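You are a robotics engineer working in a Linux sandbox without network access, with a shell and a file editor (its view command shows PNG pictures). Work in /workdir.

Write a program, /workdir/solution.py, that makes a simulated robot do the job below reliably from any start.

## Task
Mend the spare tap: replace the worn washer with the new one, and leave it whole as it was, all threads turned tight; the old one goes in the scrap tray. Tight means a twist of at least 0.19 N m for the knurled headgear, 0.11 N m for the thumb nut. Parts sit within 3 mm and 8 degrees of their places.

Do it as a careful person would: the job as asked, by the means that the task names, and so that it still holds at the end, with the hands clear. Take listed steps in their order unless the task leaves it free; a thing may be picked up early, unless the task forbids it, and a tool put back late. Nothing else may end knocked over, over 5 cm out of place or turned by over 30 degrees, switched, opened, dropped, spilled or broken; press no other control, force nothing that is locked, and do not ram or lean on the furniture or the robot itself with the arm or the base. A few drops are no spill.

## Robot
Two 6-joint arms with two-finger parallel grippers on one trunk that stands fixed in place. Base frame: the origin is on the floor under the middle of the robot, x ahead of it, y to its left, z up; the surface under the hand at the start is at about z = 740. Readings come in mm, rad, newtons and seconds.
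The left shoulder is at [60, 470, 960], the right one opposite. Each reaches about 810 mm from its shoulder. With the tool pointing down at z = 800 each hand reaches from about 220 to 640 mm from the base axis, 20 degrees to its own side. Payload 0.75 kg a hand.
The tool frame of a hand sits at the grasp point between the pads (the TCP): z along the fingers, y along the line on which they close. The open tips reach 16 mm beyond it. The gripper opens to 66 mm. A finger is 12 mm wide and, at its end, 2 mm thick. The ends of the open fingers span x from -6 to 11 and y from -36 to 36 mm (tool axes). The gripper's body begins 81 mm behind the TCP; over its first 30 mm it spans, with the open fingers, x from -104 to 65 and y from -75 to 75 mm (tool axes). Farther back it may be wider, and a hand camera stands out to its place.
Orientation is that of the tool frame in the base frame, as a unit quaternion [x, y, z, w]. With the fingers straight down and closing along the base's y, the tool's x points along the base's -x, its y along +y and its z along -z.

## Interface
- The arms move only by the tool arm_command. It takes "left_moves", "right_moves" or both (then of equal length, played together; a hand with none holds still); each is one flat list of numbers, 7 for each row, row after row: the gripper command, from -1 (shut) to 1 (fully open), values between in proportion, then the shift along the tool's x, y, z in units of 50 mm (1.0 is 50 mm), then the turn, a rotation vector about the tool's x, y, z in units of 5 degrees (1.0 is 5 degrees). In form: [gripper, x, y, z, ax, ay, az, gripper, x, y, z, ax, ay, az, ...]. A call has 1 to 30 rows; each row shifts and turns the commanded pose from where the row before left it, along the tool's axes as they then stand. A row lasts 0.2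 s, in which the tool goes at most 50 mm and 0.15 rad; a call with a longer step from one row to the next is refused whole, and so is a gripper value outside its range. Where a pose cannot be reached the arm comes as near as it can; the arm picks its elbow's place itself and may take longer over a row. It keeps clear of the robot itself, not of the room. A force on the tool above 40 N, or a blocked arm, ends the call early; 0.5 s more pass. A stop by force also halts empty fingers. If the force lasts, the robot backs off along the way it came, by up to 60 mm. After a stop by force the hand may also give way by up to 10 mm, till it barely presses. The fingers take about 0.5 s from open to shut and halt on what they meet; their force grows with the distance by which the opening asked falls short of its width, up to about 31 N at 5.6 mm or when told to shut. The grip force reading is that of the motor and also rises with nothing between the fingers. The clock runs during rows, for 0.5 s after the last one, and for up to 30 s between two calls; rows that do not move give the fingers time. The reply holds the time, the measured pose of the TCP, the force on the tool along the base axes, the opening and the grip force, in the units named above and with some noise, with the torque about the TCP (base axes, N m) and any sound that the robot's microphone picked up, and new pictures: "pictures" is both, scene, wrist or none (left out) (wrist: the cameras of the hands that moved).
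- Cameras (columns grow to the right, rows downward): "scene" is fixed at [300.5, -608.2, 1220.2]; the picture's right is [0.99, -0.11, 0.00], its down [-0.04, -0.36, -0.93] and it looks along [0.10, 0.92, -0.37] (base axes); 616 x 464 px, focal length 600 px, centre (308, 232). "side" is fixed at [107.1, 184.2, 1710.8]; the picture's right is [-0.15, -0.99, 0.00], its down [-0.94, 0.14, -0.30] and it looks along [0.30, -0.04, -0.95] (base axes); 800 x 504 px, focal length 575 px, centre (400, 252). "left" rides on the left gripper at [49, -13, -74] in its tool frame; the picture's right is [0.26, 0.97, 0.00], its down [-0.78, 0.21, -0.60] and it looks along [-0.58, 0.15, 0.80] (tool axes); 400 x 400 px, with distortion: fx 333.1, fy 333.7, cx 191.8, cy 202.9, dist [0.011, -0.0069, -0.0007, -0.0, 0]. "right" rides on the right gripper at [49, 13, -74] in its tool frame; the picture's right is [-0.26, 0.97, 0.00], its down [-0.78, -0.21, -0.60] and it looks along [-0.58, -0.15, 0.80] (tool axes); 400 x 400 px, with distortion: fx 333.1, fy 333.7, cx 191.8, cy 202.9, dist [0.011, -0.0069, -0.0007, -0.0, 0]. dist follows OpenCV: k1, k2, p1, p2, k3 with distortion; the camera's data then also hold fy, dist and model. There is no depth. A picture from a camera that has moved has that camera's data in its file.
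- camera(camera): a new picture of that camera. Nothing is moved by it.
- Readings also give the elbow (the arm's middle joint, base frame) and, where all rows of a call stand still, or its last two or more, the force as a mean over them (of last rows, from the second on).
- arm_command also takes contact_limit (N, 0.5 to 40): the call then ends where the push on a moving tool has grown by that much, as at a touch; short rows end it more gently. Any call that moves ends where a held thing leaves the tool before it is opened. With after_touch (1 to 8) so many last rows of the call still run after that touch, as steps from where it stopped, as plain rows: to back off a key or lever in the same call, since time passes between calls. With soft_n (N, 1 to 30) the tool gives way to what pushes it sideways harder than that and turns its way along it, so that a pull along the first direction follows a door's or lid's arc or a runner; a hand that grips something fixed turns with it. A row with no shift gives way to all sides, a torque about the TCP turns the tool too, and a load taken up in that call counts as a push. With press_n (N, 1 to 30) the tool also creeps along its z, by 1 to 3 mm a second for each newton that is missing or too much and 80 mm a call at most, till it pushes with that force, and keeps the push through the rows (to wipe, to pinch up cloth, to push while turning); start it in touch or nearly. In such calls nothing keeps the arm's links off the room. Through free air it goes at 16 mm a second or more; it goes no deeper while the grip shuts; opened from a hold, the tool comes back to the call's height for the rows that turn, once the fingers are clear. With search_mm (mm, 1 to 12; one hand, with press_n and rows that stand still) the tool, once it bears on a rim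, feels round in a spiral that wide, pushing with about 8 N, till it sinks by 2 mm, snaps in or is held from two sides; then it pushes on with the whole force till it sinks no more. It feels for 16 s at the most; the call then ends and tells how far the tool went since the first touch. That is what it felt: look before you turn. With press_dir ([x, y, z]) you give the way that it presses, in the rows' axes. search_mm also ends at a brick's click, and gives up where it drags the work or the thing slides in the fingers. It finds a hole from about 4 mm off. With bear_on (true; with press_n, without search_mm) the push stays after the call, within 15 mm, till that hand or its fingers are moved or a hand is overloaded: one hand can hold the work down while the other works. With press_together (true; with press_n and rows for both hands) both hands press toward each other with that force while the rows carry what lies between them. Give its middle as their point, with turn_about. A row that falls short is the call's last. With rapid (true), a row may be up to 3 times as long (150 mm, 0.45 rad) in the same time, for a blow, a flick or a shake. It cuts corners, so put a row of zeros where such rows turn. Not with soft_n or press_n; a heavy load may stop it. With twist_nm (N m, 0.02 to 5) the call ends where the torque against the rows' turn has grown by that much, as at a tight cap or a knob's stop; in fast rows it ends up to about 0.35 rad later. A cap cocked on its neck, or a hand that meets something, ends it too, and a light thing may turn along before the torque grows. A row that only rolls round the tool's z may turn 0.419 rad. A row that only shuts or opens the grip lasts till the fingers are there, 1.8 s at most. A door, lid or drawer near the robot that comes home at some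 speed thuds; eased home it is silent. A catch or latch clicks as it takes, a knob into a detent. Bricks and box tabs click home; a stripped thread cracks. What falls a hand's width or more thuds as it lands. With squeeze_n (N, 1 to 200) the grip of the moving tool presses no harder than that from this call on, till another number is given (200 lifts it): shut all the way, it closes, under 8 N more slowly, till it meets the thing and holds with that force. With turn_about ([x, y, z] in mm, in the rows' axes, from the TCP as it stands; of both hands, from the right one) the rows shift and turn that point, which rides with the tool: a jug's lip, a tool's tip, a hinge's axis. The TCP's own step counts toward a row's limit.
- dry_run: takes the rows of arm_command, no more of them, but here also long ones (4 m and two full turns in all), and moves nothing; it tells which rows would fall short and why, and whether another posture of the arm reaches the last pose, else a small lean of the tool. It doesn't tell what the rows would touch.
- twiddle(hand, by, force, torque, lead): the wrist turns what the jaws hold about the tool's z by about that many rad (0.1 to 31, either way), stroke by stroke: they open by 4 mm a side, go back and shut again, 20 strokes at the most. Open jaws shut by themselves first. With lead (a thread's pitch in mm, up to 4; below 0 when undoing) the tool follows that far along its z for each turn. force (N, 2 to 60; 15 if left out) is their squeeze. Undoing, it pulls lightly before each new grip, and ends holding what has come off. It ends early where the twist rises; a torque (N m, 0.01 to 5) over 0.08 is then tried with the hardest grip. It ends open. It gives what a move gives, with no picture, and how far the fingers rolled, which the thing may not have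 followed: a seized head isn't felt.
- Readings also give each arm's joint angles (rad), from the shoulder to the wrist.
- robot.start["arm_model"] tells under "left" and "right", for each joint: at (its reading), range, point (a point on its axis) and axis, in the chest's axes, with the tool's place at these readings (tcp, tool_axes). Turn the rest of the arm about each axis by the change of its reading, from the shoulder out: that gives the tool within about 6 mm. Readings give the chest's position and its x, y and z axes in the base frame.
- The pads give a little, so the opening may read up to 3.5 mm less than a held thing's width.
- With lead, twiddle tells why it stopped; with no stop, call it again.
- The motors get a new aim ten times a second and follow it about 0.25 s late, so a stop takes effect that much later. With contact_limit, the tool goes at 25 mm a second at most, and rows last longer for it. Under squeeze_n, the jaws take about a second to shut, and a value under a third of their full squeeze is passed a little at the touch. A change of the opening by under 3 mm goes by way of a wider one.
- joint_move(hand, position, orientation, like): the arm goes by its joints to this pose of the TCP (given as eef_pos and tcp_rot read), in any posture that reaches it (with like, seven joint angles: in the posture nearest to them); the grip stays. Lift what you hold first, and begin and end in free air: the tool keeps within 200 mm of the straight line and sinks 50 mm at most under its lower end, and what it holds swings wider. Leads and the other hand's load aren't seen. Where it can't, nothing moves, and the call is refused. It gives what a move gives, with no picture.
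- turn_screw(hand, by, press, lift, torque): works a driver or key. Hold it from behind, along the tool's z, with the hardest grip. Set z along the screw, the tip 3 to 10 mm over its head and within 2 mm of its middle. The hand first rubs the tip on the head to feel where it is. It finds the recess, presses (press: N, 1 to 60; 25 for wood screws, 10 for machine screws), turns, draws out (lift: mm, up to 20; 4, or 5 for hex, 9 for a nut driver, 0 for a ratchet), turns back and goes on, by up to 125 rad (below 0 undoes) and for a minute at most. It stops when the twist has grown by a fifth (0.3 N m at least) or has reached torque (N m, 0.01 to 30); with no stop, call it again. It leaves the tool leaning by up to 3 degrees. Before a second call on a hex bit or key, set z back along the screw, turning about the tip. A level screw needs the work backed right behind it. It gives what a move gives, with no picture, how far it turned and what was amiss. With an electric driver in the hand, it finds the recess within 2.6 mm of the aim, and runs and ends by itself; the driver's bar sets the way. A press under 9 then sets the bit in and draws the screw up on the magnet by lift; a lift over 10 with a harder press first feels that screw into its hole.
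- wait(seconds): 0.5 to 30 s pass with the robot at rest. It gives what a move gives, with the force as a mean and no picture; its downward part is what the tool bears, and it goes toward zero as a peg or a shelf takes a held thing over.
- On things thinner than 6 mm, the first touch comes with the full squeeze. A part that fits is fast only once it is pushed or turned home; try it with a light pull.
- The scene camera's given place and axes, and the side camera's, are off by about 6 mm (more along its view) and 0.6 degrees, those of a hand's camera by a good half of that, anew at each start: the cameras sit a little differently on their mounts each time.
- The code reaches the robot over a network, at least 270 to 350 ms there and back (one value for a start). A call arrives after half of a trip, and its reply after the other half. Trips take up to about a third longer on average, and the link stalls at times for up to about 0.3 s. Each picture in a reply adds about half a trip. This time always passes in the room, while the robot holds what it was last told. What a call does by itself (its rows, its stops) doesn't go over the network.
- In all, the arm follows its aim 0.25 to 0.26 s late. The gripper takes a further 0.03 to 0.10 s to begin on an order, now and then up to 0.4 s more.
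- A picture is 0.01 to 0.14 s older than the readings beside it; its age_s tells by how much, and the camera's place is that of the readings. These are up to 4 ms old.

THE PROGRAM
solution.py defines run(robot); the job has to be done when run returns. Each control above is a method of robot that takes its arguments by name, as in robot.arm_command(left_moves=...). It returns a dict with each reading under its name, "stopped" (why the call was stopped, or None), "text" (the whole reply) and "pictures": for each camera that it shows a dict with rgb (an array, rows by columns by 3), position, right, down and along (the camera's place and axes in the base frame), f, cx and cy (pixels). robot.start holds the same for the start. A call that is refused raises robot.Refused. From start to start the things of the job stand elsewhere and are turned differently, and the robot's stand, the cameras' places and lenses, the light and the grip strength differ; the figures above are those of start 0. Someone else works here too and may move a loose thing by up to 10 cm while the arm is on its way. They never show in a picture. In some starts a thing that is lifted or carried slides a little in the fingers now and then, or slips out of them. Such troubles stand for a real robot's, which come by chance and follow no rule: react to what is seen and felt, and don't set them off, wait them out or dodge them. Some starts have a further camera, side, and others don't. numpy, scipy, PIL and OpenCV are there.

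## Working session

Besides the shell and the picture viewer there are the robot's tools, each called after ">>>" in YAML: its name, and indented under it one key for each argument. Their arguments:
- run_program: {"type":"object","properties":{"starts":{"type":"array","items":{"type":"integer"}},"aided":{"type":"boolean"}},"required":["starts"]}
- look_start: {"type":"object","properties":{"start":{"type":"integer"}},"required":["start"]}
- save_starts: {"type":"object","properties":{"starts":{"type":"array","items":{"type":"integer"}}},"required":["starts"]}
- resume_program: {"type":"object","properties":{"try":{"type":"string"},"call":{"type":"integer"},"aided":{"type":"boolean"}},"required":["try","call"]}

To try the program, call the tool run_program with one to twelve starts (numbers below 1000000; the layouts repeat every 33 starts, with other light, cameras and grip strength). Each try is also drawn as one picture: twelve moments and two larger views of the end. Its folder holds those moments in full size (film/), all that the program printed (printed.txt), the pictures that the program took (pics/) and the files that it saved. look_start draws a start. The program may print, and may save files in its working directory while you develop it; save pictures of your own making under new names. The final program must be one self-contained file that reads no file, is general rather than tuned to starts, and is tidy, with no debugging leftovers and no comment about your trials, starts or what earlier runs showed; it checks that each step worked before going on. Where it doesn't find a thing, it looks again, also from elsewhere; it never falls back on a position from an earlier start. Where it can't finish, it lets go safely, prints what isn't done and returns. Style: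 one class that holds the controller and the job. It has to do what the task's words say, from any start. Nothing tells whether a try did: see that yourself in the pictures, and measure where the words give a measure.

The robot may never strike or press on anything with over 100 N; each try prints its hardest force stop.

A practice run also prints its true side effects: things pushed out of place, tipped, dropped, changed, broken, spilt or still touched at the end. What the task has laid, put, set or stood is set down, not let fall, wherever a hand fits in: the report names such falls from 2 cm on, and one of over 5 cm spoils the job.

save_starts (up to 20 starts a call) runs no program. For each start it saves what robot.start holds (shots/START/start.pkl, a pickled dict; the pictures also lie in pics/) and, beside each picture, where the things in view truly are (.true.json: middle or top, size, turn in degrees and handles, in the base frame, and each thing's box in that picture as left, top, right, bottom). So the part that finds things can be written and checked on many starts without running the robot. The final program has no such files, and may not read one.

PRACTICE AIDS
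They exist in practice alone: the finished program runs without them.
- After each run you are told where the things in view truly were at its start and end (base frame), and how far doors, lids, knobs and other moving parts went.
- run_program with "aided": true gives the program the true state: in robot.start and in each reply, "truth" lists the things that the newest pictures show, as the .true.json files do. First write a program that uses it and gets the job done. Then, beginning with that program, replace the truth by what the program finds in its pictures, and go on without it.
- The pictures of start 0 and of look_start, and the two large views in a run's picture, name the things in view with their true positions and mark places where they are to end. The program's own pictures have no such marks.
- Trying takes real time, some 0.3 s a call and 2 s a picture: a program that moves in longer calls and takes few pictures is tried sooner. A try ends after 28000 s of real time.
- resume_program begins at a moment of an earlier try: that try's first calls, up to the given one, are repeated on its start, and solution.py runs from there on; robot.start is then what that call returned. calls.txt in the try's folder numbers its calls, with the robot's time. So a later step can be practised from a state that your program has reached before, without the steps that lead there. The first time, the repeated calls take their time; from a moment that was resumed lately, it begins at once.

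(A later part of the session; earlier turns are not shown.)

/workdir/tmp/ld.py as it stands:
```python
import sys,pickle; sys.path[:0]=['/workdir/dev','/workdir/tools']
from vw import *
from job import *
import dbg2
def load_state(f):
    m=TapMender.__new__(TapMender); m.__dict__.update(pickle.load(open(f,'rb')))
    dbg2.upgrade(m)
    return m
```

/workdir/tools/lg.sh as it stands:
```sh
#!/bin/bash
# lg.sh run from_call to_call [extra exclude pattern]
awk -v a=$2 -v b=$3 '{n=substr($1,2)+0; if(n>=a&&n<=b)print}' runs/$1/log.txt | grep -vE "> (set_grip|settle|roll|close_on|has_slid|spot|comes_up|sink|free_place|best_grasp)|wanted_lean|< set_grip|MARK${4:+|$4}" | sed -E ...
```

```bash
cd /workdir && cat dev/see.py
```

```text
from geo import *


def lathe(*profile):
    """Points of a convex turned body, given as (radius, height) pairs."""
    angles = np.arange(48) * np.pi / 24
    return np.vstack([np.c_[r * np.cos(angles), r * np.sin(angles), np.full(48, z)] for r, z in profile])


def block(xs, ys, zs, rounding=None):
    corners = np.array(np.meshgrid(xs, ys, zs), float).reshape(3, -1).T
    return corners if rounding is None else (corners[:, None] + rounding[::3]).reshape(-1, 3)


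def ball(radius):
    return lathe(*[(radius * np.cos(a), radius * np.sin(a)) for a in np.linspace(-1.4, 1.4, 7)])


def cross(base):
    arm = block((10, 26.3), (-1.9, 1.9), (base + 4.1, base + 7.9), ball(3.7))
    arms = [("red", arm @ turn(UP * k * np.pi / 2)) for k in range(4)]
    return [("red", lathe((11.5, base), (11.5, base + 12.4)))] + arms


def washer(colour, foot):
    return [(colour, lathe((12.6, 6), (12.6, 8))), (foot, lathe((12.5, 0), (12.5, 6))),
            (colour, lathe((5.6, 8), (5.6, 38), (4.6, 39)))]


# A shape is a list of convex pieces, each with its colour (None: any), standing on z = 0.
SHAPES = {
    "nut": [("brass", lathe((11.4, 0), (11.4, 14), (7, 16))), ("blue", lathe((6.05, 16.5)))],
    "handle": cross(0) + [(None, block((-4.9, 4.9), (-4.9, 4.9), (12.5,)))],
    "bell": [("pale", lathe((17, 36.3), (13, 39), (7, 40))), ("dull", lathe((7, 40.1))),
             (None, lathe((24, 0), (24, 24), (21, 33), (17, 36.3)))],
    "headgear": [("brass", lathe((19.2, 8), (19.2, 22))), ("brass", lathe((13, 0), (13, 8))),
                 ("brass", lathe((12, 22), (12, 35), (9, 38))), ("brass", lathe((6, 38), (6, 54))),
                 ("brass", block((-4, 4), (-4, 4), (54, 66))), ("brass", lathe((2.9, 66), (2.9, 75), (2, 76)))],
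    "worn washer": washer("green", None),
    "new washer": washer("brass", None),
    "tray": [("dark", block((-32, 32), (-49.5, 49.5), (0, 26), lathe((10, 0))))],
    "body": [("blue", block((-30, 95), (-45, 45), (0, 5))), ("blue", block((18, 42), (-67, 67), (0, 3))),
             (None, lathe((10, 18), (17.5, 24), (17.5, 70))), (None, lathe((25, 69), (25, 78))),
             (None, lathe((27, 5), (18, 66)) + [62, 0, 0]),
             (None, block((0, 62), (-18, 18), (25, 70))), ("brass", block((-55, -25), (-4, 4), (50, 58))),
             (None, block((-75, -20), (-11, 11), (25, 60)))],
}
SHAPES["spindle"] = SHAPES["headgear"][:2:-1]
SHAPES["tap"] = SHAPES["body"] + cross(124) + [(None, lathe((24, 78), (24, 112))), (None, lathe((12, 137), (12, 153)))]
TIPPED = {"worn washer": [1.8], "new washer": [1.8], "headgear": [1.88], "nut": [np.pi / 2, np.pi],
          "bell": [np.pi / 2, 1.95, 2.3, np.pi]}  # the tilts at which a part can come to rest after a fall
SQUARE_TURNS = np.radians(np.arange(0, 90, 1.5))
WOOD = np.array([143, 119, 93], np.float32)  # pictures are balanced so that the bench has this colour
NOTHING = SimpleNamespace(pose=np.eye(4), score=0.0)


def points_of(name):
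    return np.vstack([points for _, points in SHAPES[name]])


def height_of(name):
    return points_of(name)[:, 2].max()


def radius_of(name):
    return np.linalg.norm(points_of(name)[:, :2], axis=1).max()


def shape_of(name, pose):
    """A thing's shape as it shows in a pose: a fallen bell is grey only inside, and where its chrome mirrors the room."""
    if name != "bell" or not lying(pose):
        return SHAPES[name]
    points = points_of(name)
    normals = points - np.outer(points[:, 2].clip(0, 21), UP)
    skyward = normals @ pose[2, :3] > 0.55 * np.linalg.norm(normals, axis=1)
    return [("grey", points[skyward | (points[:, 2] == 0) & (pose[2, 2] < -0.3)])]


def resting(name, tilt):
    """The pose of a part that is tilted by a rotation vector and has its lowest point at z = 0."""
    axes = turn(tilt)
    return frame(-UP * (points_of(name) @ axes[2]).min(), axes)


def rests(name, fallen=False):
    """The ways in which a thing may rest: for each way a list of poses, turned about the vertical."""
    yaws = np.radians(np.arange(0, {"handle": 90, "tray": 180, "tap": 360}.get(name, 1), 15))
    levels = [BENCH] + [BENCH + height_of("nut")] * (name == "handle")
    ways = [[upright(UP * level, yaw) for yaw in yaws] for level in levels]
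    for tilt in TIPPED.get(name, []) * fallen:
        pose = resting(name, [0, tilt, 0])
        ways.append([upright(UP * BENCH, np.radians(yaw)) @ pose for yaw in range(180, 540, 15 if shows_turn(name, pose) else 360)])
    return ways


def shows_turn(name, pose):
    return name in ("tray", "handle") or abs(pose[2, 2]) < 0.8


def level_doubt(shift, spin):
    """The doubt of a pose that can only shift along the bench and turn on it."""
    return np.r_[shift, shift, 1e-3, 1e-5, 1e-5, max(spin, 1e-5)]


def ramp(values, low, high):
    return np.clip((values - low) / (high - low), 0, 1)


def wood_colour(views):
    """The bench's colour: that of the warm part of pictures whose rest is mostly grey."""
    pixels = np.vstack([view.raw.reshape(-1, 3) for view in views])
    warmth = np.log((pixels[:, 0] + 6) / (pixels[:, 2] + 6))
    return np.median(pixels[warmth > np.percentile(warmth, [20, 90]).mean()], axis=0)


def balanced(raw, wood):
    """A picture freed of the camera's brightness and colour cast."""
    ratios = np.log((raw + 6) / (wood + 6))
    wooden = (np.ptp(ratios, axis=-1) < 0.15) & (abs(ratios[..., 1]) < 0.6)
    return raw * (WOOD / (np.median(raw[wooden], axis=0) if wooden.sum() > 500 else wood))


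def colour_maps(view):
    """How much each pixel looks like each material."""
    r, light, b = np.log((view.smooth + 6) / (WOOD + 6)).transpose(2, 0, 1)
    warm, yellow = r - light, light - b
    red, blue = ramp(warm, 0.3, 0.6), ramp(-yellow, 0.26, 0.42)
    grey = ramp(-yellow - warm, 0.12, 0.24) * (1 - blue)
    pale = grey * ramp(light, -0.6, -0.3)
    glare = ramp(np.maximum(view.raw, view.smooth)[..., 1], 215, 240) * ramp(light, 0.3, 0.45)
    glare *= np.maximum(ramp(yellow, -0.14, -0.08), ramp(cv2.blur(pale, (61, 61)), 0.25, 0.15))
    green, near = view.smooth[..., 1], np.ones((7, 7))
    halo = cv2.dilate(1 - pale, near) * ramp((cv2.erode(green, near) + cv2.dilate(green, near)) / 2 - green, -15, 15)
    return {"red": red, "blue": blue, "green": ramp(-warm, 0.24, 0.4) * ramp(yellow, -0.25, -0.15),
            "brass": np.maximum(ramp(yellow, 0.06, 0.26) * (1 - red) * ramp(warm, -0.3, -0.2), glare),
            "grey": grey, "pale": pale, "dull": np.maximum(1 - pale, halo), "dark": grey * ramp(-light, -0.1, 0.1),
            "wood": ramp(-abs(yellow) - abs(warm), -0.2, -0.14) * ramp(light, -0.8, -0.6)}


def make_view(picture):
    return SimpleNamespace(
        raw=cv2.GaussianBlur(np.asarray(picture["rgb"], np.float32), (0, 0), 0.7),
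        given=frame(picture["position"], square([picture[k] for k in ("right", "down", "along")])),
        focal=np.array([picture["f"], picture.get("fy", picture["f"])]),
        centre=np.array([picture["cx"], picture["cy"]]), dist=np.array(picture.get("dist", np.zeros(5)), float))


def finger_depths(view, camera, width):
    """For each pixel, the depth at which a finger blocks the sight; camera is in the tool's frame."""
    pixels = np.indices(view.smooth.shape[:2])[::-1].transpose(1, 2, 0)
    rays = np.dstack([(pixels - view.centre) / view.focal, np.ones(pixels.shape[:2])]) @ camera[:3, :3].T
    depths = np.full(pixels.shape[:2], np.inf)
    for side in (-1, 1):
        faces = np.array([[0, -side, -0.09], [0, side, 0.42], [-1, 0, 0.34], [1, 0, 0.24], [0, 0, 1]])
        limits = np.array([-1.2 - width / 2, 9.2 + width / 2, 7.5, 12.8, 16])
        slopes = rays @ faces.T
        crossings = (limits - faces @ camera[:3, 3]) / np.where(slopes == 0, 1e-9, slopes)
        near, far = np.where(slopes < 0, crossings, 0).max(-1), np.where(slopes < 0, np.inf, crossings).min(-1)
        depths = np.minimum(depths, np.where(near < far, near, np.inf))
    return depths


def project(view, points, camera=None):
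    camera = view.pose if camera is None else camera
    local = (np.asarray(points, float) - camera[:3, 3]) @ camera[:3, :3]
    depth = np.maximum(local[..., 2], 1.0)
    x, y = np.clip(local[..., 0] / depth, -2, 2), np.clip(local[..., 1] / depth, -2, 2)
    k1, k2, p1, p2, k3 = view.dist
    r = x * x + y * y
    gain = 1 + r * (k1 + r * (k2 + r * k3))
    bent = [x * gain + 2 * p1 * x * y + p2 * (r + 2 * x * x), y * gain + p1 * (r + 2 * y * y) + 2 * p2 * x * y]
    return np.stack(bent, -1) * view.focal + view.centre


def on_level(view, pixel, height):
    flat = cv2.undistortPoints(((np.asarray(pixel, float) - view.centre) / view.focal).reshape(1, 1, 2), np.eye(3), view.dist)
    ray = view.pose[:3, :3] @ np.r_[flat.ravel(), 1]
    return view.pose[:3, 3] + ray * (height - view.pose[2, 3]) / min(ray[2], -0.05)


def depth_of(points, camera):
    return (points - camera[:3, 3]) @ camera[:3, 2]


def sample(image, pixels, order=1):
    return ndimage.map_coordinates(image, [pixels[..., 1], pixels[..., 0]], order=order, mode="nearest")


def inside(view, pixels):
    return ((pixels > 3) & (pixels < np.array(view.smooth.shape[1::-1]) - 4)).all(-1)


def unblocked(view, camera, points, tangents):
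    shown = sample(view.blocked, project(view, points, camera), 0) > depth_of(points, camera)
    return points[shown], tangents[shown]


def find_edges(view, camera, points, tangents, reach, signal, inner, outer, channels=None):
    """Looks across an outline (inside on the tangent's left) for a drop in signal from an inner to an outer area.
    The edge is then put where the channels (or else the signal) change fastest."""
    pixels = project(view, points, camera)
    along = project(view, points + 0.1 * tangents, camera) - pixels
    normals = along[:, ::-1] * [-1, 1] / (np.linalg.norm(along, axis=1, keepdims=True) + 1e-9)
    steps = np.arange(-reach - 3, reach + 3.01, 0.5)
    track = pixels[:, None] + normals[:, None] * steps[:, None]
    values = sample(signal, track)
    drop = np.roll(values, 2, 1) - np.roll(values, -2, 1)
    valid = (np.roll(sample(inner, track), 5, 1) > 0.5) & (np.roll(sample(outer, track), -5, 1) > 0.5)
    valid &= inside(view, track) & (drop >= np.roll(drop, 1, 1)) & (drop >= np.roll(drop, -1, 1))
    valid[:, :6] = valid[:, -6:] = False
    best = np.where(valid, drop * (1 - 0.4 * abs(steps) / reach), 0).argmax(1)
    rows = np.arange(len(best))
    found = valid[rows, best] & (drop[rows, best] > 0.04)
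    change = sum(np.gradient(sample(channel, track), axis=1) ** 2 for channel in channels or [signal])
    best = (change * (abs(np.arange(len(steps)) - best[:, None]) <= 3)).argmax(1).clip(1, len(steps) - 2)
    before, peak, after = (change[rows, best + i] for i in (-1, 0, 1))
    shift = steps[best] + 0.25 * np.clip((before - after) / (before - 2 * peak + after - 1e-9), -1, 1)
    return np.c_[points, pixels + normals * shift[:, None], normals][found & (peak >= before) & (peak >= after)]


def misfit(view, camera, edges):
    return ((project(view, edges[:, :3], camera) - edges[:, 3:5]) * edges[:, 5:]).sum(1)


def line(start, end, count, trim=0.08):
    start, end = np.array(start, float), np.array(end, float)
    points = start + (end - start) * np.linspace(trim, 1 - trim, count)[:, None]
    return points, np.tile((end - start) / np.linalg.norm(end - start), (count, 1))


def ring(centre, radius):
    spokes = lathe((1, 0))[::3]
    return np.array(centre) + radius * spokes, np.cross(UP, spokes)


def outline(pieces):
    return [np.vstack(column) for column in zip(*pieces)]


def plate_edges(view, camera, reach):
    """Edges of the blue base plate, its lugs, its screws and the nut's blue dot; camera is in the tap's frame."""
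    sides = []
    for x0, x1, y0, y1, top, skip in ((-30, 95, -44.9, 44.9, 5, None), (18, 42, 45, 67, 3.1, 0), (18, 42, -67, -45, 3.1, 2)):
        corners = np.array([[x0, y0], [x1, y0], [x1, y1], [x0, y1], [x0, y0]], float)
        for i in set(range(4)) - {skip}:
            a, b = corners[i:i + 2]
            height = 1.9 if (camera[:2, 3] - a) @ [b[1] - a[1], a[0] - b[0]] > 0 else top
            sides.append(line([*a, height], [*b, height], int(np.linalg.norm(b - a) / 3.3)))
    red, blueness = view.smooth[..., 0] / 255, (view.smooth[..., 2] - view.smooth[..., 0]) / 255
    blue, wood = view.maps["blue"], view.maps["wood"]
    sides, screws, dot = (unblocked(view, camera, *outline(pieces)) for pieces in (
        sides, [ring((30, y, 6.4), 4.45) for y in (-57, 57)], [ring((0, 0, 153), 6)]))
    return np.vstack([find_edges(view, camera, *sides, reach, blueness, blue, wood),
                      find_edges(view, camera, *screws, reach, red, red + 0.15, blue),
                      find_edges(view, camera, *dot, reach, blueness, blue, 1 - blue)])


def finger_edges(view, camera, reach):
    pieces = []
    for side in (-1, 1):
        path = np.array([[12.5, 10.4, -4.7], [8.45, 2, 15.3], [8.45, 0, 15.3], [-1.5, 0, 15.3], [-8.3, 1.8, -4.7]])
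        path[:, 1] = side * (path[:, 1] + view.width / 2)
        pieces += [line(*path[i:i + 2][::side], 10, 0.15) for i in (0, 2, 3)]
    light = view.smooth.max(-1) / 255
    return find_edges(view, camera, *outline(pieces), reach, -light, 0.775 - light, light + 0.165)


def draw(view, camera, shape):
    """Which piece of a shape shows at each pixel (-1: none), and the corners of each piece's outline."""
    labels, hulls = np.full(view.smooth.shape[:2], -1, np.int16), {}
    offsets = [points.mean(0) - camera[:3, 3] for _, points in shape]
    for index in np.argsort([-abs(offset[2]) - 0.01 * np.linalg.norm(offset) for offset in offsets]):
        points = shape[index][1]
        pixels = project(view, points, camera)
        hull = cv2.convexHull(pixels.astype(np.float32), clockwise=True, returnPoints=False).ravel()
        cv2.fillConvexPoly(labels, np.rint(pixels[hull] * 16).astype(np.int32), int(index), shift=4)
        hulls[index] = points[hull]
    return labels, hulls


def shape_edges(view, camera, reach, shape):
    """The edges found where a shape's pieces border on another colour.
    Seen from the side, shiny round parts fade into the bench, so that only their hue tells where they end."""
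    channels = cv2.split(view.smooth) if camera[2, 3] > 0.45 * np.linalg.norm(camera[:3, 3]) else None
    labels, hulls = draw(view, camera, shape)
    names = np.array([name or "any" for name, _ in shape] + ["around"])
    spacing = 2.5 * depth_of(np.zeros(3), camera) / view.focal[0]
    edges = [np.zeros((0, 7))]
    for index, hull in hulls.items():
        name = names[index]
        if name == "any":
            continue
        loop = np.vstack([hull, hull[:1]])
        way = np.r_[0, np.linalg.norm(np.diff(loop, axis=0), axis=1).cumsum()]
        marks = np.arange(0, way[-1], spacing)
        points, ahead = (np.transpose([np.interp(marks + on, way, column, period=way[-1]) for column in loop.T]) for on in (0, 0.2))
        pixels = project(view, points, camera)
        along = project(view, ahead, camera) - pixels
        across = 2 * along[:, ::-1] * [-1, 1] / (np.linalg.norm(along, axis=1, keepdims=True) + 1e-9)
        beyond = names[sample(labels, pixels + across, 0)]
        shown = (sample(labels, pixels - across, 0) == index) & (beyond != name) & (beyond != "any")
        shown &= (beyond == "around") | (index > 0)
        colour = view.maps[name]
        edges.append(find_edges(view, camera, *unblocked(view, camera, points[shown], (ahead - points)[shown] * 5), reach,
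                                colour, colour, 1 - colour, channels))
    return np.vstack(edges)


def stencil(view, camera, shape):
    """The areas (colour, mask) that a shape would show, and the band around it."""
    labels = draw(view, camera, shape)[0]
    names = np.array([name or "any" for name, _ in shape] + ["around"])
    areas = [(name, (names == name)[labels]) for name in sorted(set(names) - {"any", "around"})]
    areas = [(name, area) for name, area in areas if name == shape[0][0] or area.sum() > 12]
    away = cv2.distanceTransform((labels < 0).astype(np.uint8), cv2.DIST_L2, 3)
    return areas, (away > 1) & (away < 2.5 + 3 * view.focal[0] / max(depth_of(np.zeros(3), camera), 50))


def likeness(view, camera, shape):
    """From 0 to 1: how well the picture agrees with a shape; camera is in the shape's frame."""
    areas, band = stencil(view, camera, shape)
    middle = shape[0][1].mean(0)
    clear = view.blocked > depth_of(middle, camera) + 10
    if not inside(view, project(view, middle, camera)) or not (band & clear).any():
        return 0.0
    shares = [view.maps[name][area & clear].sum() / max((area & clear).sum(), 0.5 * area.sum(), 1) for name, area in areas]
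    framed = inside(view, project(view, np.vstack([points for _, points in shape]), camera)).mean()
    return float(np.prod(shares) ** (1 / len(shares)) * (1 - view.maps[shape[0][0]][band & clear].mean()) * framed ** 0.5)


def fit_pose(view, guess, doubt, measure, reaches, camera_of=lambda pose: pose, noise=0.33):
    """Moves a pose, by about doubt at most, until a known outline lies on the edges in a picture."""
    x = np.zeros(6)
    for reach in reaches:
        edges = measure(view, camera_of(nudged(guess, x * doubt)), reach)
        if len(edges) < 8:
            return None

        def residuals(x):
            return np.r_[misfit(view, camera_of(nudged(guess, x * doubt)), edges) * 2 / reach / noise, x]
        x = least_squares(residuals, x, loss="soft_l1", max_nfev=20).x
    pose = nudged(guess, x * doubt)
    errors = misfit(view, camera_of(pose), edges)
    good = abs(errors) < 2.5 * noise
    return SimpleNamespace(pose=pose, edges=edges[good], errors=errors[good], count=good.sum(), share=good.mean())


def weighed(view, fit, scatter):
    """A fitted camera pose, freed of its first guess, and a matrix that turns a departure from it into deviations."""
    steps = np.r_[0.01, 0.01, 0.01, 1e-4, 1e-4, 1e-4]
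    slopes = np.array([misfit(view, nudged(fit.pose, step), fit.edges) - fit.errors for step in np.diag(steps)]).T / steps / 0.3
    information = slopes.T @ slopes + np.diag(1e-4 / scatter ** 2)
    weight = np.linalg.inv(np.linalg.inv(information) + np.diag(scatter ** 2))
    return nudged(fit.pose, -np.linalg.solve(information, slopes.T @ fit.errors / 0.3)), np.linalg.cholesky((weight + weight.T) / 2).T


def fit_shape(view, shape, guess, doubt, camera, reaches):
    """The fitted pose of a shape, given in the same frame as the camera, with its likeness."""
    def camera_of(pose):
        return np.linalg.inv(pose) @ camera
    fit = fit_pose(view, guess, doubt, partial(shape_edges, shape=shape), reaches, camera_of, 0.8)
    pose = fit.pose if fit else guess
    return SimpleNamespace(pose=pose, score=likeness(view, camera_of(pose), shape) if fit else 0.0, fit=fit)


def refit(view, name, pose, unsure, reaches):
    """Fits a loose thing that rests near a pose."""
    doubt = unsure * level_doubt(3, 0.1 * shows_turn(name, pose))
    return fit_shape(view, shape_of(name, pose), pose, doubt, view.pose, reaches)


def slide(view, shape, pose):
    """Shifts a shape along the bench to where its colours match best nearby."""
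    areas, band = stencil(view, np.linalg.inv(pose) @ view.pose, shape)
    left, top, width, height = cv2.boundingRect(band.astype(np.uint8))
    if not width:
        return 0.0, pose
    margin = min(width, height) // 3 + 4
    layers = [(name, area / max(area.sum(), 1) / len(areas)) for name, area in areas] + [(shape[0][0], band / -band.sum())]
    response = 0
    for name, weights in layers:
        colour = np.pad(np.where(np.isinf(view.blocked), view.maps[name], 0.3), margin, constant_values=0.3)
        response = response + cv2.matchTemplate(
            colour[top:top + height + 2 * margin, left:left + width + 2 * margin].astype(np.float32),
            weights[top:top + height, left:left + width].astype(np.float32), cv2.TM_CCORR)
    _, score, _, corner = cv2.minMaxLoc(response)
    middle = carry(pose, shape[0][1].mean(0))
    return score, frame(on_level(view, project(view, middle) + corner - margin, middle[2]) - middle) @ pose


def locate(view, shape, rests):
    """The likely poses, best first, of a shape that rests in one of the given ways."""
    name, points = shape[0]
    middle = carry(rests[0], points.mean(0))
    size = 0.25 * np.ptp(points, axis=0).max() * view.focal[0] / (view.pose[2, 3] - middle[2])
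    colour = view.maps[name] * np.isinf(view.blocked).astype(np.float32)
    heat = cv2.GaussianBlur(colour, (0, 0), size) - 0.7 * cv2.GaussianBlur(colour, (0, 0), 3 * size)
    peaks = np.argwhere((heat == ndimage.maximum_filter(heat, int(3 * size) + 1)) & (heat > 0.13))
    found = []
    for pixel in sorted(peaks, key=lambda peak: -heat[tuple(peak)])[:10]:
        spot = on_level(view, pixel[::-1], middle[2])
        starts = [frame((spot - carry(rest, points.mean(0))) * [1, 1, 0]) @ rest for rest in rests]
        score, pose = max((slide(view, shape, start) for start in starts), key=lambda result: result[0])
        if score > 0.25:
            doubt = level_doubt(5, 0.15 * (len(rests) > 1))
            found.append(fit_shape(view, shape, slide(view, shape, pose)[1], doubt, view.pose, (6, 3, 2)))
    return sorted(found, key=lambda sighting: -sighting.score)


def screen(view, shape, pose):
    """Counts what lies behind a known thing, and the thing itself, as hidden."""
    covered = cv2.dilate((draw(view, np.linalg.inv(pose) @ view.pose, shape)[0] >= 0).astype(np.uint8), np.ones((7, 7)))
    view.blocked = np.where(covered, 0, view.blocked)


def square_scores(view, foot):
    """How well the edges of the spindle's square show at each of SQUARE_TURNS, for a headgear standing at foot."""
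    camera = frame(-foot) @ view.pose
    scores, light = [], np.log(view.smooth.sum(-1) + 30)
    for angle in SQUARE_TURNS:
        corners = np.array([[4, 4, 0], [-4, 4, 0], [-4, -4, 0], [4, -4, 0]]) @ turn(-UP * angle)
        facing = [(camera[:3, 3] - (a + b) / 2) @ (a + b) > 0 for a, b in zip(corners, np.roll(corners, -1, 0))]
        pieces = []
        for i, (a, b) in enumerate(zip(corners, np.roll(corners, -1, 0))):
            pieces += [line(a + UP * z, b + UP * z, 10, 0.1) for z in (54, 65.7) if facing[i]]
            pieces += [line(a + UP * 54, a + UP * 66, 10, 0.1)] * int(facing[i] or facing[i - 1])
        points, tangents = outline(pieces)
        pixels = project(view, points, camera)
        along = project(view, points + 0.1 * tangents, camera) - pixels
        normals = along[:, ::-1] * [-1, 1] / np.linalg.norm(along, axis=1, keepdims=True)
        track = sample(light, pixels[:, None] + normals[:, None] * np.arange(-3, 3.1, 0.5)[:, None])
        steps = np.clip(track[:, 3:] - track[:, :-3], -0.25, 0.25).reshape(len(pieces), 10, -1)
        lengths = np.linalg.norm(along, axis=1).reshape(-1, 10).mean(1)
        scores.append(np.average(abs(steps.mean(1)).max(1), weights=lengths))
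    return np.array(scores)
```

```bash
cd /workdir && cat solution.py && mkdir -p tmp/b061 && cp dev/geo.py dev/see.py dev/job.py tmp/b061/ && cat dev/dbg2.py | head -120
```

```text
import sys; sys.path.insert(0,'/workdir/dev')
from rec import run
import sys, pickle, os, time, traceback, importlib
from job import *
import job, see
np.set_printoptions(precision=2, suppress=True, linewidth=220)
TN={'nut':'thumb nut','handle':'cross handle','bell':'bell cover','headgear':'knurled headgear','worn washer':'worn washer','new washer':'new washer','tray':'scrap tray'}
QUIET={'on_bench','ground','pictures','outward','move_above','on_map','chart','settings','top_grasps','side_grasps','wanted_lean','read_arm','forward','inverse','true_tool','tool','tap','on_axis','bearing','joints_for','call','take_in','rows_to','still','play','drive','miss','clear_height','placed','tap_shape','sight_tap','sight_fingers','sweep','grip_is_deep','calibrate','heights','roomiest','rolls','gripping','carrying','facing','persist','look','move','trim','travel'}
def short(a,s=None):
    if isinstance(a,np.ndarray) and a.shape==(4,4):
        o=s.tap()[:3,3] if s is not None and hasattr(s,'tap_guess') else 0
        return f"<{a[:3,3]-o} y{np.degrees(yaw_of(a)):.0f} l{np.degrees(a[:2,2])}>"
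    if isinstance(a,SimpleNamespace):
        if hasattr(a,'smooth'): return f'view{getattr(a,"k","")}'
        return '{'+' '.join(f'{k}={short(v,s)}' for k,v in vars(a).items() if k not in('fit','edges','errors'))+'}'
    if isinstance(a,(float,np.floating)): return f'{a:.2f}'
    if isinstance(a,np.ndarray) and a.size>12: return f'arr{a.shape}'
    return str(a)[:90]
def upgrade(s):
    s.tried_places=[]
    if not hasattr(s,'stood'): s.stood={n:p[:3,3] for n,p in s.places.items()}
    if hasattr(s,'survey'):
        s.upset=set(); s.false_leads=[]; s.tried_grasps=[]; s.bare,s.papered=np.zeros((2,190,140),bool)
        for v in s.survey: Dev.fill(s,v); s.chart(v)
        del s.survey
class Dev(TapMender):
    def __init__(s,robot,state=None):
        s.f=open('log.txt','w'); s.n=0; s.k=0; s.depth=0; s.t0=robot.start.get('truth'); s.tr=s.t0; s.true_tap=None
        for t in s.t0 or []:
            if t['name']=='bell cover': s.true_tap=np.r_[t['centre'][:2],740]
        if state:
            d=pickle.load(open(state,'rb')); s.__dict__.update(d); s.robot=robot; s.depth=0
            upgrade(s)
        else: super().__init__(robot)
        def w2(view,name,pose,*a):
            r=see.refit(view,name,pose,*a)
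            if hasattr(view,'k'): s.overlay(view,shape_of(name,pose),r,view.pose); s.say('· refit',view.k,short(r,s))
            return r
        job.refit=w2
        for fn in ('fit_shape',):
            def w(*a,_f=getattr(see,fn),**k):
                r=_f(*a,**k); s.last_fit=(a[1],r,a[4]); 
                if hasattr(a[0],'k'): s.overlay(a[0],a[1],r,a[4])
                return r
            setattr(job,fn,w)
    def fill(s,v):
        v.raw=(v.raw if hasattr(v,'raw') else v.smooth).astype(np.float32); s.wood=getattr(s,'wood',WOOD); s.placed(v)
    def overlay(s,v,shape,r,camera):
        k=2; im=cv2.resize(v.smooth,None,fx=k,fy=k,interpolation=cv2.INTER_CUBIC).clip(0,255).astype(np.uint8); cam=np.linalg.inv(r.pose)@camera
        for h in draw(v,cam,shape)[1].values(): cv2.polylines(im,[np.rint(((project(v,h,cam)+.5)*k-.5)*16).astype(np.int32)],True,(0,255,255),1,cv2.LINE_AA,4)
        if r.fit:
            for p in r.fit.edges[:,3:5]: cv2.circle(im,tuple(np.rint((p+.5)*k-.5).astype(int)),1,(255,0,255),-1)
        cv2.putText(im,f'{v.k} {r.score:.2f}',(5,25),0,0.9,(255,255,255),2); cv2.imwrite(f'o{v.k:03d}.jpg',im[...,::-1])
    def say(s,*a): print(f'[{s.n} {s.now["clock"]:.0f}s]' if hasattr(s,'now') else '','  '*s.depth,*a,file=s.f,flush=True)
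    def st(s):
        r=s.now; a=s.arm; sd=a.side
        return f"{short(s.tool(),s)} j5 {a.joints[5]:.2f} F{np.array(r.get(sd+'_mean force',r[sd+'_wrist_force']))} Mz {a.torque} w {a.width}"
    def call(s,name,**k):
        r=super().call(name,**k); s.n+=1
        if r.get('truth'): s.tr=r['truth']
        ex={a:b for a,b in r.items() if a not in ('text','pictures','truth','clock','taken','chest position','chest axes') and not a.startswith(('left_','right_')) and 'allow a turn' not in a and 'stops so' not in a and b is not None}
        if ex: s.say('!!',name,ex)
        return r
    def drive(s,joints,*a,**k):
        A=s.arm; rec=dict(n=s.n,q0=A.joints.copy(),aim0=A.aim.copy(),goal=joints.copy(),held=s.held,args=(a,k),side=A.side)
        r=super().drive(joints,*a,**k); rec.update(q1=A.joints.copy(),aim1=A.aim.copy(),ok=r)
        with open('drives.pkl','ab') as f: pickle.dump(rec,f)
        return r
    def move(s,pose,*a,**k):
        r=super().move(pose,*a,**k); m=s.miss(pose); s.say('· move',m[:3],np.degrees(m[3:]),s.st()); return r
    def trim(s,pose,*a,**k):
        r=super().trim(pose,*a,**k); m=s.miss(pose); s.say('· trim',m[:3],np.degrees(m[3:]),s.st()); return r
    def true_parts(s):
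        if s.true_tap is None: return ''
        R=turn(UP*(s.bearing(s.tap()[:3,3])-s.bearing(s.true_tap)))[:2,:2]
        return ' | '.join(f"{n} {(R@(np.array(t['centre'][:2])-s.true_tap[:2])).round(1)} z{t['foot_top_z'][0]-740:.1f} y{t['yaw']} t{t['tilt']}" for n in TN for t in s.tr if t['name']==TN[n] and (n==s.held or n==getattr(s,'topic',None)))
    def look(s):
        v=super().look(); s.k+=1; v.k=s.k
        d={k:x for k,x in vars(v).items() if k not in('smooth','maps','blocked')}
        d.update(raw=v.raw.astype(np.float16),wood=s.wood,tool=s.tool(),tap=s.tap(),tr=s.tr,true_tap=s.true_tap,held=s.held,in_hand=s.in_hand,places=dict(s.places),mounted=list(s.mounted))
        pickle.dump(d,open(f'v{s.k:03d}.pkl','wb')); s.say('· look',s.k,s.true_parts()); return v
    def mark(s,name):
        d={k:v for k,v in s.__dict__.items() if k not in('robot','f','recover','last_fit','tap_sights','finger_sights')}
        d['now']={k:v for k,v in s.now.items() if k!='pictures'}
        pickle.dump(d,open(f'state_{s.n}.pkl','wb')); s.say('MARK',name,s.n)
def wrapped(name,f):
    def g(s,*a,**k):
        if name in('take_off','put_on','withdraw'): s.mark(f'{name} {a}')
        if a and isinstance(a[0],str) and a[0] in TN: s.topic=a[0]
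        t=time.process_time(); s.say('>',name,*[short(x,s) for x in a],*[f'{q}={short(x,s)}' for q,x in k.items()]); s.depth+=1
        try:
            r=f(s,*a,**k)
        except Setback as e:
            s.depth-=1; s.say('X',name,e)
            if name in('take_off','put_on') and s.true_tap is not None: s.topic=a[0]; s.look()
            raise
        s.depth-=1
        ex=''
        if name=='close_on':
            ih=s.in_hand; ex=f"in_hand {ih[:3,3]} tilt {np.degrees(ih[:2,2])} part {short(s.tool()@ih,s)} w {s.arm.width} "
        if name=='look_at_load': ex=f'in_hand {s.in_hand[:3,3]}'
        if name=='recentre': ex=f'tap {s.tap()[:2,3]}'
        if name in('study_tap','find_tap','get_bearings'): E=s.arm.errors; ex=f"rms {s.calibrate():.2f} {len(s.tap_sights)} {len(s.finger_sights)} {np.degrees(E[:5])} {E[5:9]} {np.degrees(E[9:12])} tap {s.tap()[:2,3]} {np.degrees(yaw_of(s.tap())):.1f}"
        if name in('roll','set_grip'): ex=s.st()
        if r is not None or ex: s.say('<',name,'' if r is None else short(r,s),ex)
        return r
    return g
for name,f in list(vars(TapMender).items()):
    if callable(f) and not isinstance(f,staticmethod) and not name.startswith('_') and name not in QUIET: setattr(Dev,name,wrapped(name,f))
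def run(robot,state=None):
    e=Dev(robot,state)
    try: e.mend()
    except Exception: e.say(traceback.format_exc()); print(traceback.format_exc()[-600:])
    print('calls',e.n,'looks',e.k,'clock',e.now['clock'])
def go_on(robot,state,steps,upset=()):
    e=Dev(robot,'/workdir/runs/'+state); e.upset|=set(upset)
    try:
        for f,n in steps: e.persist(getattr(e,f),n)
    except Exception: e.say(traceback.format_exc()); print(traceback.format_exc()[-300:])
    print('calls',e.n,'looks',e.k,'clock',e.now['clock'])
```

>>> resume_program:
  try: "054_start110"
  call: 85
  aided: true

```text
start 110: the program ran to its end; ended at 403 s after 89 calls; force stops 2, the hardest at 60 N; side effects: none; picture: runs/061_start110/film.png
truly, at the start (base frame, mm): new washer middle [401.0, 10.0, 759.0], turned -33.0 degrees; bell cover middle [336.0, 100.0, 838.0], turned -90.0 degrees; cross handle middle [336.0, 100.0, 870.0], turned -90.0 degrees; thumb nut middle [336.0, 100.0, 885.0], turned -90.0 degrees; scrap top [391.0, 265.0, 744.0], turned -88.0 degrees; red tin middle [291.0, -235.0, 763.0], turned 0.0 degrees; scrap tray middle [391.0, 265.0, 753.0], turned -88.0 degrees; yellow tin middle [471.0, -235.0, 763.0], turned 0.0 degrees; tap leaflet middle [629.0, 86.0, 873.0], turned -97.0 degrees
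truly, at the end (base frame, mm): bell cover middle [336.0, 100.0, 838.0], turned -90.0 degrees; cross handle middle [336.0, 100.0, 870.0], turned -91.0 degrees; knurled headgear middle [336.0, 100.0, 848.0], turned -90.0 degrees; thumb nut middle [338.0, 122.0, 757.0], turned 71.0 degrees; scrap top [391.0, 265.0, 744.0], turned -88.0 degrees; scrap tray middle [391.0, 265.0, 753.0], turned -88.0 degrees; tap leaflet middle [629.0, 86.0, 873.0], turned -97.0 degrees; long spoon middle [234.0, -451.0, 757.0], turned -90.0 degrees; spoon rest middle [234.0, -448.0, 748.0], turned -90.0 degrees; rice rack middle [331.0, -375.0, 755.0], turned -90.0 degrees; red tin middle [291.0, -235.0, 763.0], turned 0.0 degrees; divider middle [341.0, -541.0, 755.0], turned -30.0 degrees; yellow tin middle [471.0, -235.0, 763.0], turned 0.0 degrees; tiffin frame middle [446.0, -450.0, 820.0], turned -90.0 degrees
Setback: the nut is not between the fingers.
Setback: the nut is not between the fingers.
Setback: the arm was stopped on its way.
Setback: the nut is not between the fingers.
Setback: the arm was stopped on its way.
FAILED enough
calls 122 looks 43
```

```bash
cd /workdir && tools/lg.sh 061_start110 0 1000 "· trim" | head -120
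```

```text
33 > take_off nut
33 > fetch nut
33 > approach nut
34 > search nut
35 move [-1.46 2.71 1.48] <[-33.42 42.14 309.13] y-66> j-0.24 F[1.3 -1.6 0.8] Mz -0.03 w 66.0
36 look 17 nut [-1.5 28.] z5.0 y80.0 t90
36 < spot {pose=<[4.16 25.88 21.5] y180 l[0. 0.]> score=0.40} 
37 move [0.54 2.02 1.62] <[43.31 123.91 308.98] y-50> j-0.24 F[3.3 -1.8 0.9] Mz -0.1 w 66.0
38 look 18 nut [-1.5 28.] z5.0 y80.0 t90
38 < spot {pose=<[-8.13 29.31 16.4] y-12 l[56.13 -11.49]> score=0.26} 
39 move [0.29 -1.33 -0.69] <[-133.22 -9.96 311.3] y-82> j-0.25 F[-3.7 9.4 -4.3] Mz 0.03 w 66.0
40 look 19 nut [-1.5 28.] z5.0 y80.0 t90
40 < spot {pose=<[6.83 27.19 21.5] y-180 l[-0. 0.]> score=0.49} 
41 move [1.36 0.7 3.66] <[-244.03 -39.02 306.88] y-98> j-0.24 F[-1.4 5.3 -2.8] Mz 0.01 w 66.0
42 look 20 nut [-1.5 28.] z5.0 y80.0 t90
42 < spot {pose=<[-343.19 -105.53 -740.] y-0 l[0. 0.]> score=0.00} 
43 move [0.7 -4.87 -0.87] <[96.39 230.56 311.48] y-34> j-0.26 F[-10.7 3.7 -4.1] Mz -0.05 w 66.0
44 look 21 nut [-1.5 28.] z5.0 y80.0 t90
44 < spot {pose=<[-343.19 -105.53 -740.] y-0 l[0. 0.]> score=0.00} 
46 move [0.12 -1.69 1.38] <[64.8 -2.86 173.61] y177> j-2.37 F[-6.1 6.1 -1.1] Mz 0.08 w 66.0
47 look 22 nut [-1.5 28.] z5.0 y80.0 t90
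47 < spot {pose=<[-8.31 36.41 16.4] y-30 l[49.44 -28.96]> score=0.52} 
48 move [0.3 1.46 2.56] <[5.53 63.24 172.44] y-95> j-0.83 F[3.5 -3. 0.] Mz -0.01 w 66.0
49 look 23 nut [-1.5 28.] z5.0 y80.0 t90
49 < spot {pose=<[-10.08 28.41 16.4] y-6 l[57.01 -5.75]> score=0.67} 
50 move [0.4 -2.9 0.03] <[-64.56 13.25 174.97] y-9> j0.87 F[-2.1 5.5 -1.2] Mz -0.03 w 66.0
51 look 24 nut [-1.5 28.] z5.0 y80.0 t90
51 < spot {pose=<[-4.99 31.49 16.4] y-58 l[30.34 -48.6]> score=0.57} 
52 move [1.36 -0.2 0.68] <[-13.1 -63.75 174.32] y80> j2.41 F[-4.5 7.3 -1.7] Mz -0.07 w 66.0
53 look 25 nut [-1.5 28.] z5.0 y80.0 t90
53 < spot {pose=<[64.46 -88.54 -0.] y-0 l[-0. 0.]> score=0.00} 
55 move [0.59 2.22 0.3] <[-90.64 113.71 250.3] y-65> j-0.23 F[1.9 -3.5 0.9] Mz 0.08 w 66.0
56 look 26 nut [-1.5 28.] z5.0 y80.0 t90
56 < spot {pose=<[5.03 23.31 21.5] y-180 l[-0. -0.]> score=0.54} 
57 move [0.54 -0.43 -1.01] <[-29.38 179.42 251.61] y-50> j-0.25 F[-4.7 2.8 -1.5] Mz 0.04 w 66.0
58 look 27 nut [-1.5 28.] z5.0 y80.0 t90
58 < spot {pose=<[-6.15 28.7 16.4] y-6 l[56.94 -6.42]> score=0.57} 
59 move [0.92 -0.9 0.22] <[-167.24 73.13 250.37] y-82> j-0.24 F[-2.9 5.6 -2.4] Mz 0.07 w 66.0
60 look 28 nut [-1.5 28.] z5.0 y80.0 t90
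60 < spot {pose=<[-343.19 -105.53 -740.] y-0 l[0. 0.]> score=0.00} 
61 move [-1.25 -0.68 1.99] <[-250.41 52. 248.59] y-98> j-0.24 F[0.4 1.8 -1.1] Mz 0.02 w 66.0
62 look 29 nut [-1.5 28.] z5.0 y80.0 t90
62 < spot {pose=<[-343.19 -105.53 -740.] y-0 l[0. 0.]> score=0.00} 
63 move [0.32 4.13 -4.06] <[12.12 252.46 254.72] y-34> j-0.25 F[-2. 0.7 1.5] Mz -0.08 w 66.0
64 look 30 nut [-1.5 28.] z5.0 y80.0 t90
64 < spot {pose=<[-343.19 -105.53 -740.] y-0 l[0. 0.]> score=0.00} 
64 < best_grasp <[-1.46 34.16 23.94] y-96 l[-3.99 -39.6]> 
66 move [-3.25 -1.38 0.03] <[7.33 91.17 174.01] y-95> j-1.89 F[-1.7 0. 0.1] Mz 0.04 w 66.0
67 move [-0.26 -1.52 -0.21] <[4.42 91.32 60.51] y-96> j-2.36 F[-4.5 1.3 2.4] Mz 0.09 w 66.0
68 look 31 nut [-1.5 28.] z5.0 y80.0 t90
68 > stayed nut view31
68 refit 31 {pose=<[-13.57 26.84 16.4] y-5 l[57.03 -5.48]> score=0.00}
68 < spot {pose=<[-7.62 23.72 21.5] y-180 l[-0. -0.]> score=0.56} 
68 < stayed True 
68 < approach <[-350.73 -98.94 -732.] y-90 l[41.22 -39.8]> 
70 move [-0.83 -3.23 0.98] <[1.18 33.5 49.59] y-90> j-2.33 F[-1.3 2.2 1.9] Mz -0.1 w 36.0
71 move [-3.28 -0.45 1.24] <[3.62 30.73 49.33] y-90> j-2.32 F[2.8 -1.6 -1.5] Mz -0.06 w 36.0
72 move [2.36 -0.66 2.57] <[-1.94 30.93 48.] y-90> j-2.33 F[-1.1 -0.2 -1.2] Mz 0.07 w 36.0
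73 move [-2.29 -0.74 -1.1] <[2.62 31.02 30.17] y-90> j-2.42 F[1.1 -0.9 -0.5] Mz -0.04 w 36.0
74 look 32 nut [-1.6 29.] z4.0 y80.0 t90
74 refit 32 {pose=<[-10.93 24.46 21.5] y-4 l[57.17 -3.83]> score=0.42}
74 X fetch the nut is not between the fingers
74 X take_off the nut is not between the fingers
75 look 33 nut [-1.6 29.] z4.0 y80.0 t90
75 > recover nut
75 > back_off
76 move [-0.05 -3.01 4.01] <[2.67 33.99 170.04] y-89> j-1.72 F[0.4 0.7 -1.2] Mz -0.02 w 36.0
76 > take_off nut
76 > fetch nut
76 > approach nut
77 < best_grasp <[0.38 29.08 29.96] y-90 l[0. -33.03]> 
78 move [1.4 1.42 0.7] <[-0.99 77.45 173.26] y-90> j-1.56 F[1.2 -1.4 -0.8] Mz 0.12 w 66.0
79 move [-2.4 -1.56 -1.91] <[2.73 80.38 76.33] y-90> j-1.98 F[0.6 0.7 0.4] Mz -0.04 w 66.0
80 look 34 nut [-1.6 29.] z4.0 y80.0 t90
80 > stayed nut view34
80 refit 34 {pose=<[-10.9 21.73 21.5] y-7 l[56.9 -6.74]> score=0.58}
80 < spot {pose=<[-6.38 25.66 21.5] y180 l[-0. -0.]> score=0.60} 
80 < stayed True 
80 < approach <[-351.65 -100.17 -732.] y-90 l[46.82 -33.03]> 
82 move [1.2 -1.32 0.93] <[0.42 32.31 50.54] y-90> j-1.95 F[-3.9 2.4 1.4] Mz 0.07 w 36.0
83 move [-0.64 0.04 0.68] <[2.26 30.95 50.8] y-90> j-1.95 F[-0.1 0.5 -1.8] Mz 0.06 w 36.0
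84 move [1.17 -0.52 -0.57] <[0.53 31.5 30.56] y-91> j-2.05 F[-3.3 1.9 0.7] Mz 0.01 w 36.0
85 look 35 nut [-1.6 29.] z4.0 y80.0 t90
85 refit 35 {pose=<[-6.38 25.66 21.5] y-0 l[57.3 -0.]> score=0.00}
85 X fetch the nut is not between the fingers
85 X take_off the nut is not between the fingers
86 look 36 nut [-1.6 29.] z4.0 y80.0 t90
86 > recover nut
86 > back_off
87 move [-1.14 -1.35 3.66] <[1.64 32.86 170.34] y-90> j-1.43 F[4.3 -0.2 -1.4] Mz -0.14 w 36.0
87 > take_off nut
87 > fetch nut
87 > approach nut
88 < best_grasp <[1.62 32.25 29.04] y-90 l[-0. -39.8]> 
89 move [2.18 3.72 -1.] <[-0.52 84.52 174.95] y-90> j-1.86 F[0.5 -1.9 -1.1] Mz 0.05 w 66.0
90 move [-3.22 0.34 -2.3] <[4.75 87.87 67.66] y-89> j-2.36 F[0.2 0.1 1.8] Mz 0.06 w 66.0
91 look 37 nut [-1.6 29.] z4.0 y80.0 t90
91 > stayed nut view37
91 refit 37 {pose=<[-10.83 20.45 21.5] y2 l[57.27 1.67]> score=0.47}
91 < spot {pose=<[1.01 28.02 16.4] y167 l[-55.78 13.1]> score=0.67} 
91 < stayed True 
91 < approach <[-350.73 -98.94 -732.] y-90 l[41.22 -39.8]> 
93 move [-0.68 -1.39 -0.84] <[10.95 34. 46.28] y-103> j-2.26 F[-2.1 3. 1.4] Mz 0.04 w 36.0
94 move [-1.1 -1.52 -0.52] <[11.38 34.12 45.98] y-103> j-2.27 F[-2.9 3. 2.7] Mz 0.01 w 35.7
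95 move [-1.24 -1.28 -0.64] <[11.53 33.91 46.06] y-103> j-2.27 F[-1. 4.7 2.8] Mz 0.1 w 35.2
96 !! arm_command {'stopped': 'stopped in row 5 (left hand): the force on the tool passed its limit at 45 N (the readings are from after the stop); th
96 X fetch the arm was stopped on its way
96 X take_off the arm was stopped on its way
97 look 38 nut [1.5 27.] z3.0 y81.0 t90
97 > recover nut
97 > back_off
98 move [2.86 -0.82 5.11] <[12.7 35.33 168.93] y-103> j-1.89 F[-0.5 0.2 -1.9] Mz 0.02 w 35.9
98 > take_off nut
98 > fetch nut
98 > approach nut
99 < best_grasp <[10.3 32.6 23.94] y-103 l[-9.1 -38.75]> 
100 move [-0.26 -0.08 -1.06] <[13.08 35.25 175.05] y-103> j-1.88 F[2. 0.3 -0.6] Mz -0.03 w 65.8
101 move [2.03 1.96 -0.95] <[21.12 85.09 174.95] y-104> j-1.94 F[-1.1 -0.5 0.3] Mz 0.05 w 65.8
102 move [0.53 -0.16 0.63] <[22.56 87.22 59.65] y-103> j-2.30 F[-4.9 1.6 -0.9] Mz 0.01 w 65.8
103 look 39 nut [1.5 26.] z4.0 y80.0 t90
```

View /workdir/runs/061_start110/film.png

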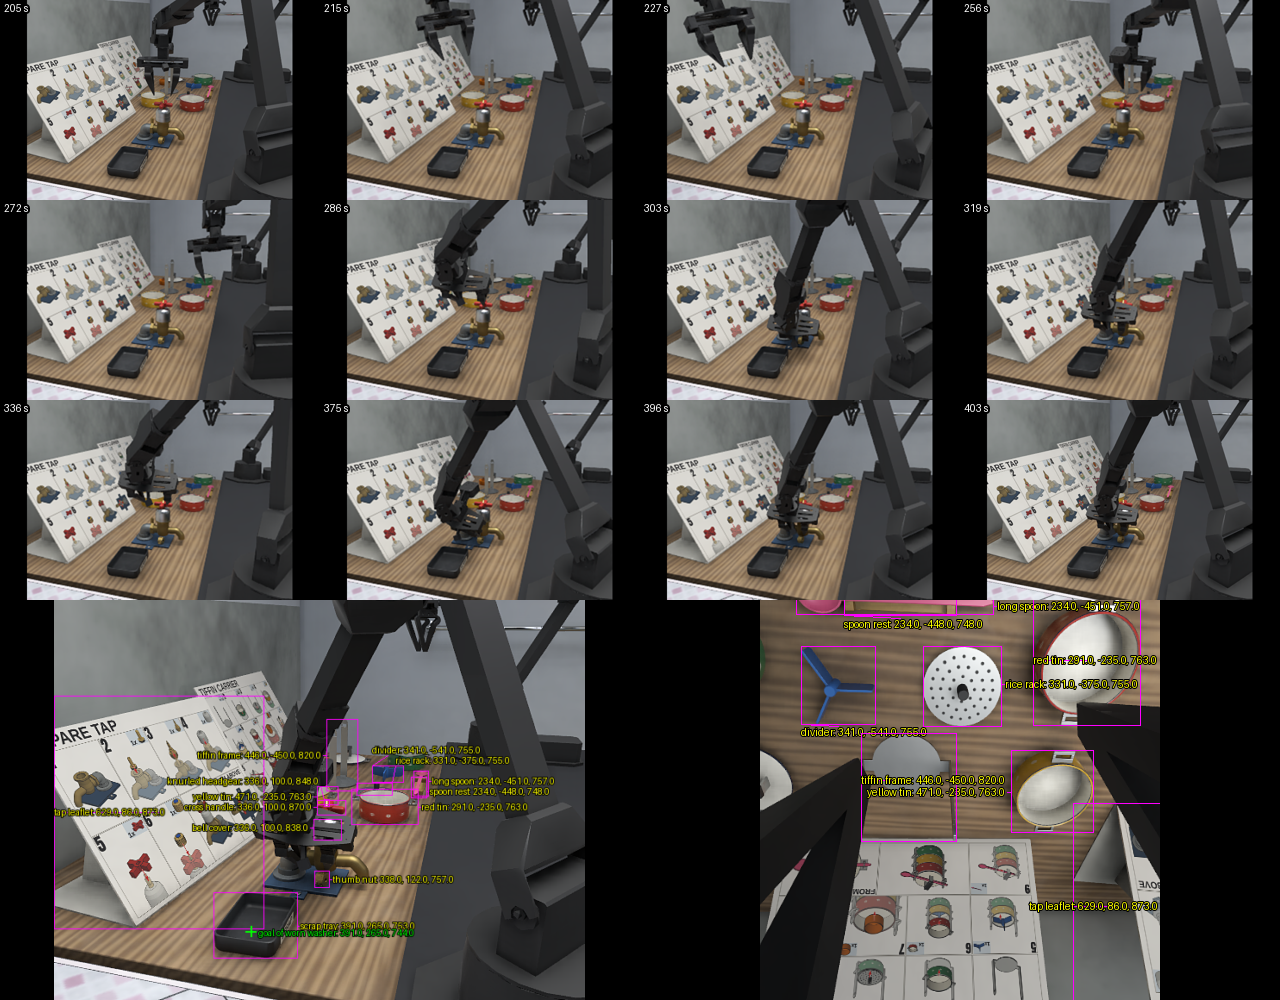

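```bash
cd /workdir && cat tmp/sp.py && cd runs/061_start110 && ls | head -80 && python - <<'E'
import cv2,numpy as np,glob
fs=sorted(glob.glob('o0*.jpg'))
print(fs)
ims=[cv2.resize(cv2.imread(f),(500,500)) for f in fs[:8]]
while len(ims)%4: ims.append(np.zeros_like(ims[0]))
cv2.imwrite('/workdir/tmp/a.png',np.vstack([np.hstack(ims[i:i+4]) for i in range(0,len(ims),4)]))
E
```

```text
from crop import *
import job,glob
from ld import load_state
run,name=sys.argv[1:3]; s=load_state(sorted(glob.glob(f'/workdir/runs/{run}/state_*.pkl'))[0]); ims=[]
for k in map(int,sys.argv[3].split(',')):
    v=load(f'/workdir/runs/{run}/v{k:03d}.pkl'); s.mounted=v.mounted; s.places=dict(v.places); s.upset={name}; seen=s.spot(v,name); c,t=truth(v,name)
    cen=carry(seen.pose,UP*height_of(name)/2); print(k,'%.2f'%seen.score,cen-v.tap[:3,3],seen.pose[:3,2],None if c is None else (c-v.tap[:3,3],t['tilt']))
    im=v.smooth.clip(0,255).astype(np.uint8).copy(); im[np.isfinite(v.blocked)]//=2; cam=np.linalg.inv(seen.pose)@v.pose
    if seen.score>0:
      for h in draw(v,cam,shape_of(name,seen.pose))[1].values(): cv2.polylines(im,[np.rint(project(v,h,cam)*16).astype(np.int32)],True,(0,255,255),1,cv2.LINE_AA,4)
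    ims.append(im)
tile(ims,3)
calls.txt
drives.pkl
film
film.png
log.txt
o031.jpg
o032.jpg
o034.jpg
o035.jpg
o037.jpg
o039.jpg
o040.jpg
o042.jpg
pics
printed.txt
solution.py
state_111.pkl
state_33.pkl
state_76.pkl
state_87.pkl
state_98.pkl
v017.pkl
v018.pkl
v019.pkl
v020.pkl
v021.pkl
v022.pkl
v023.pkl
v024.pkl
v025.pkl
v026.pkl
v027.pkl
v028.pkl
v029.pkl
v030.pkl
v031.pkl
v032.pkl
v033.pkl
v034.pkl
v035.pkl
v036.pkl
v037.pkl
v038.pkl
v039.pkl
v040.pkl
v041.pkl
v042.pkl
v043.pkl
['o031.jpg', 'o032.jpg', 'o034.jpg', 'o035.jpg', 'o037.jpg', 'o039.jpg', 'o040.jpg', 'o042.jpg']
```

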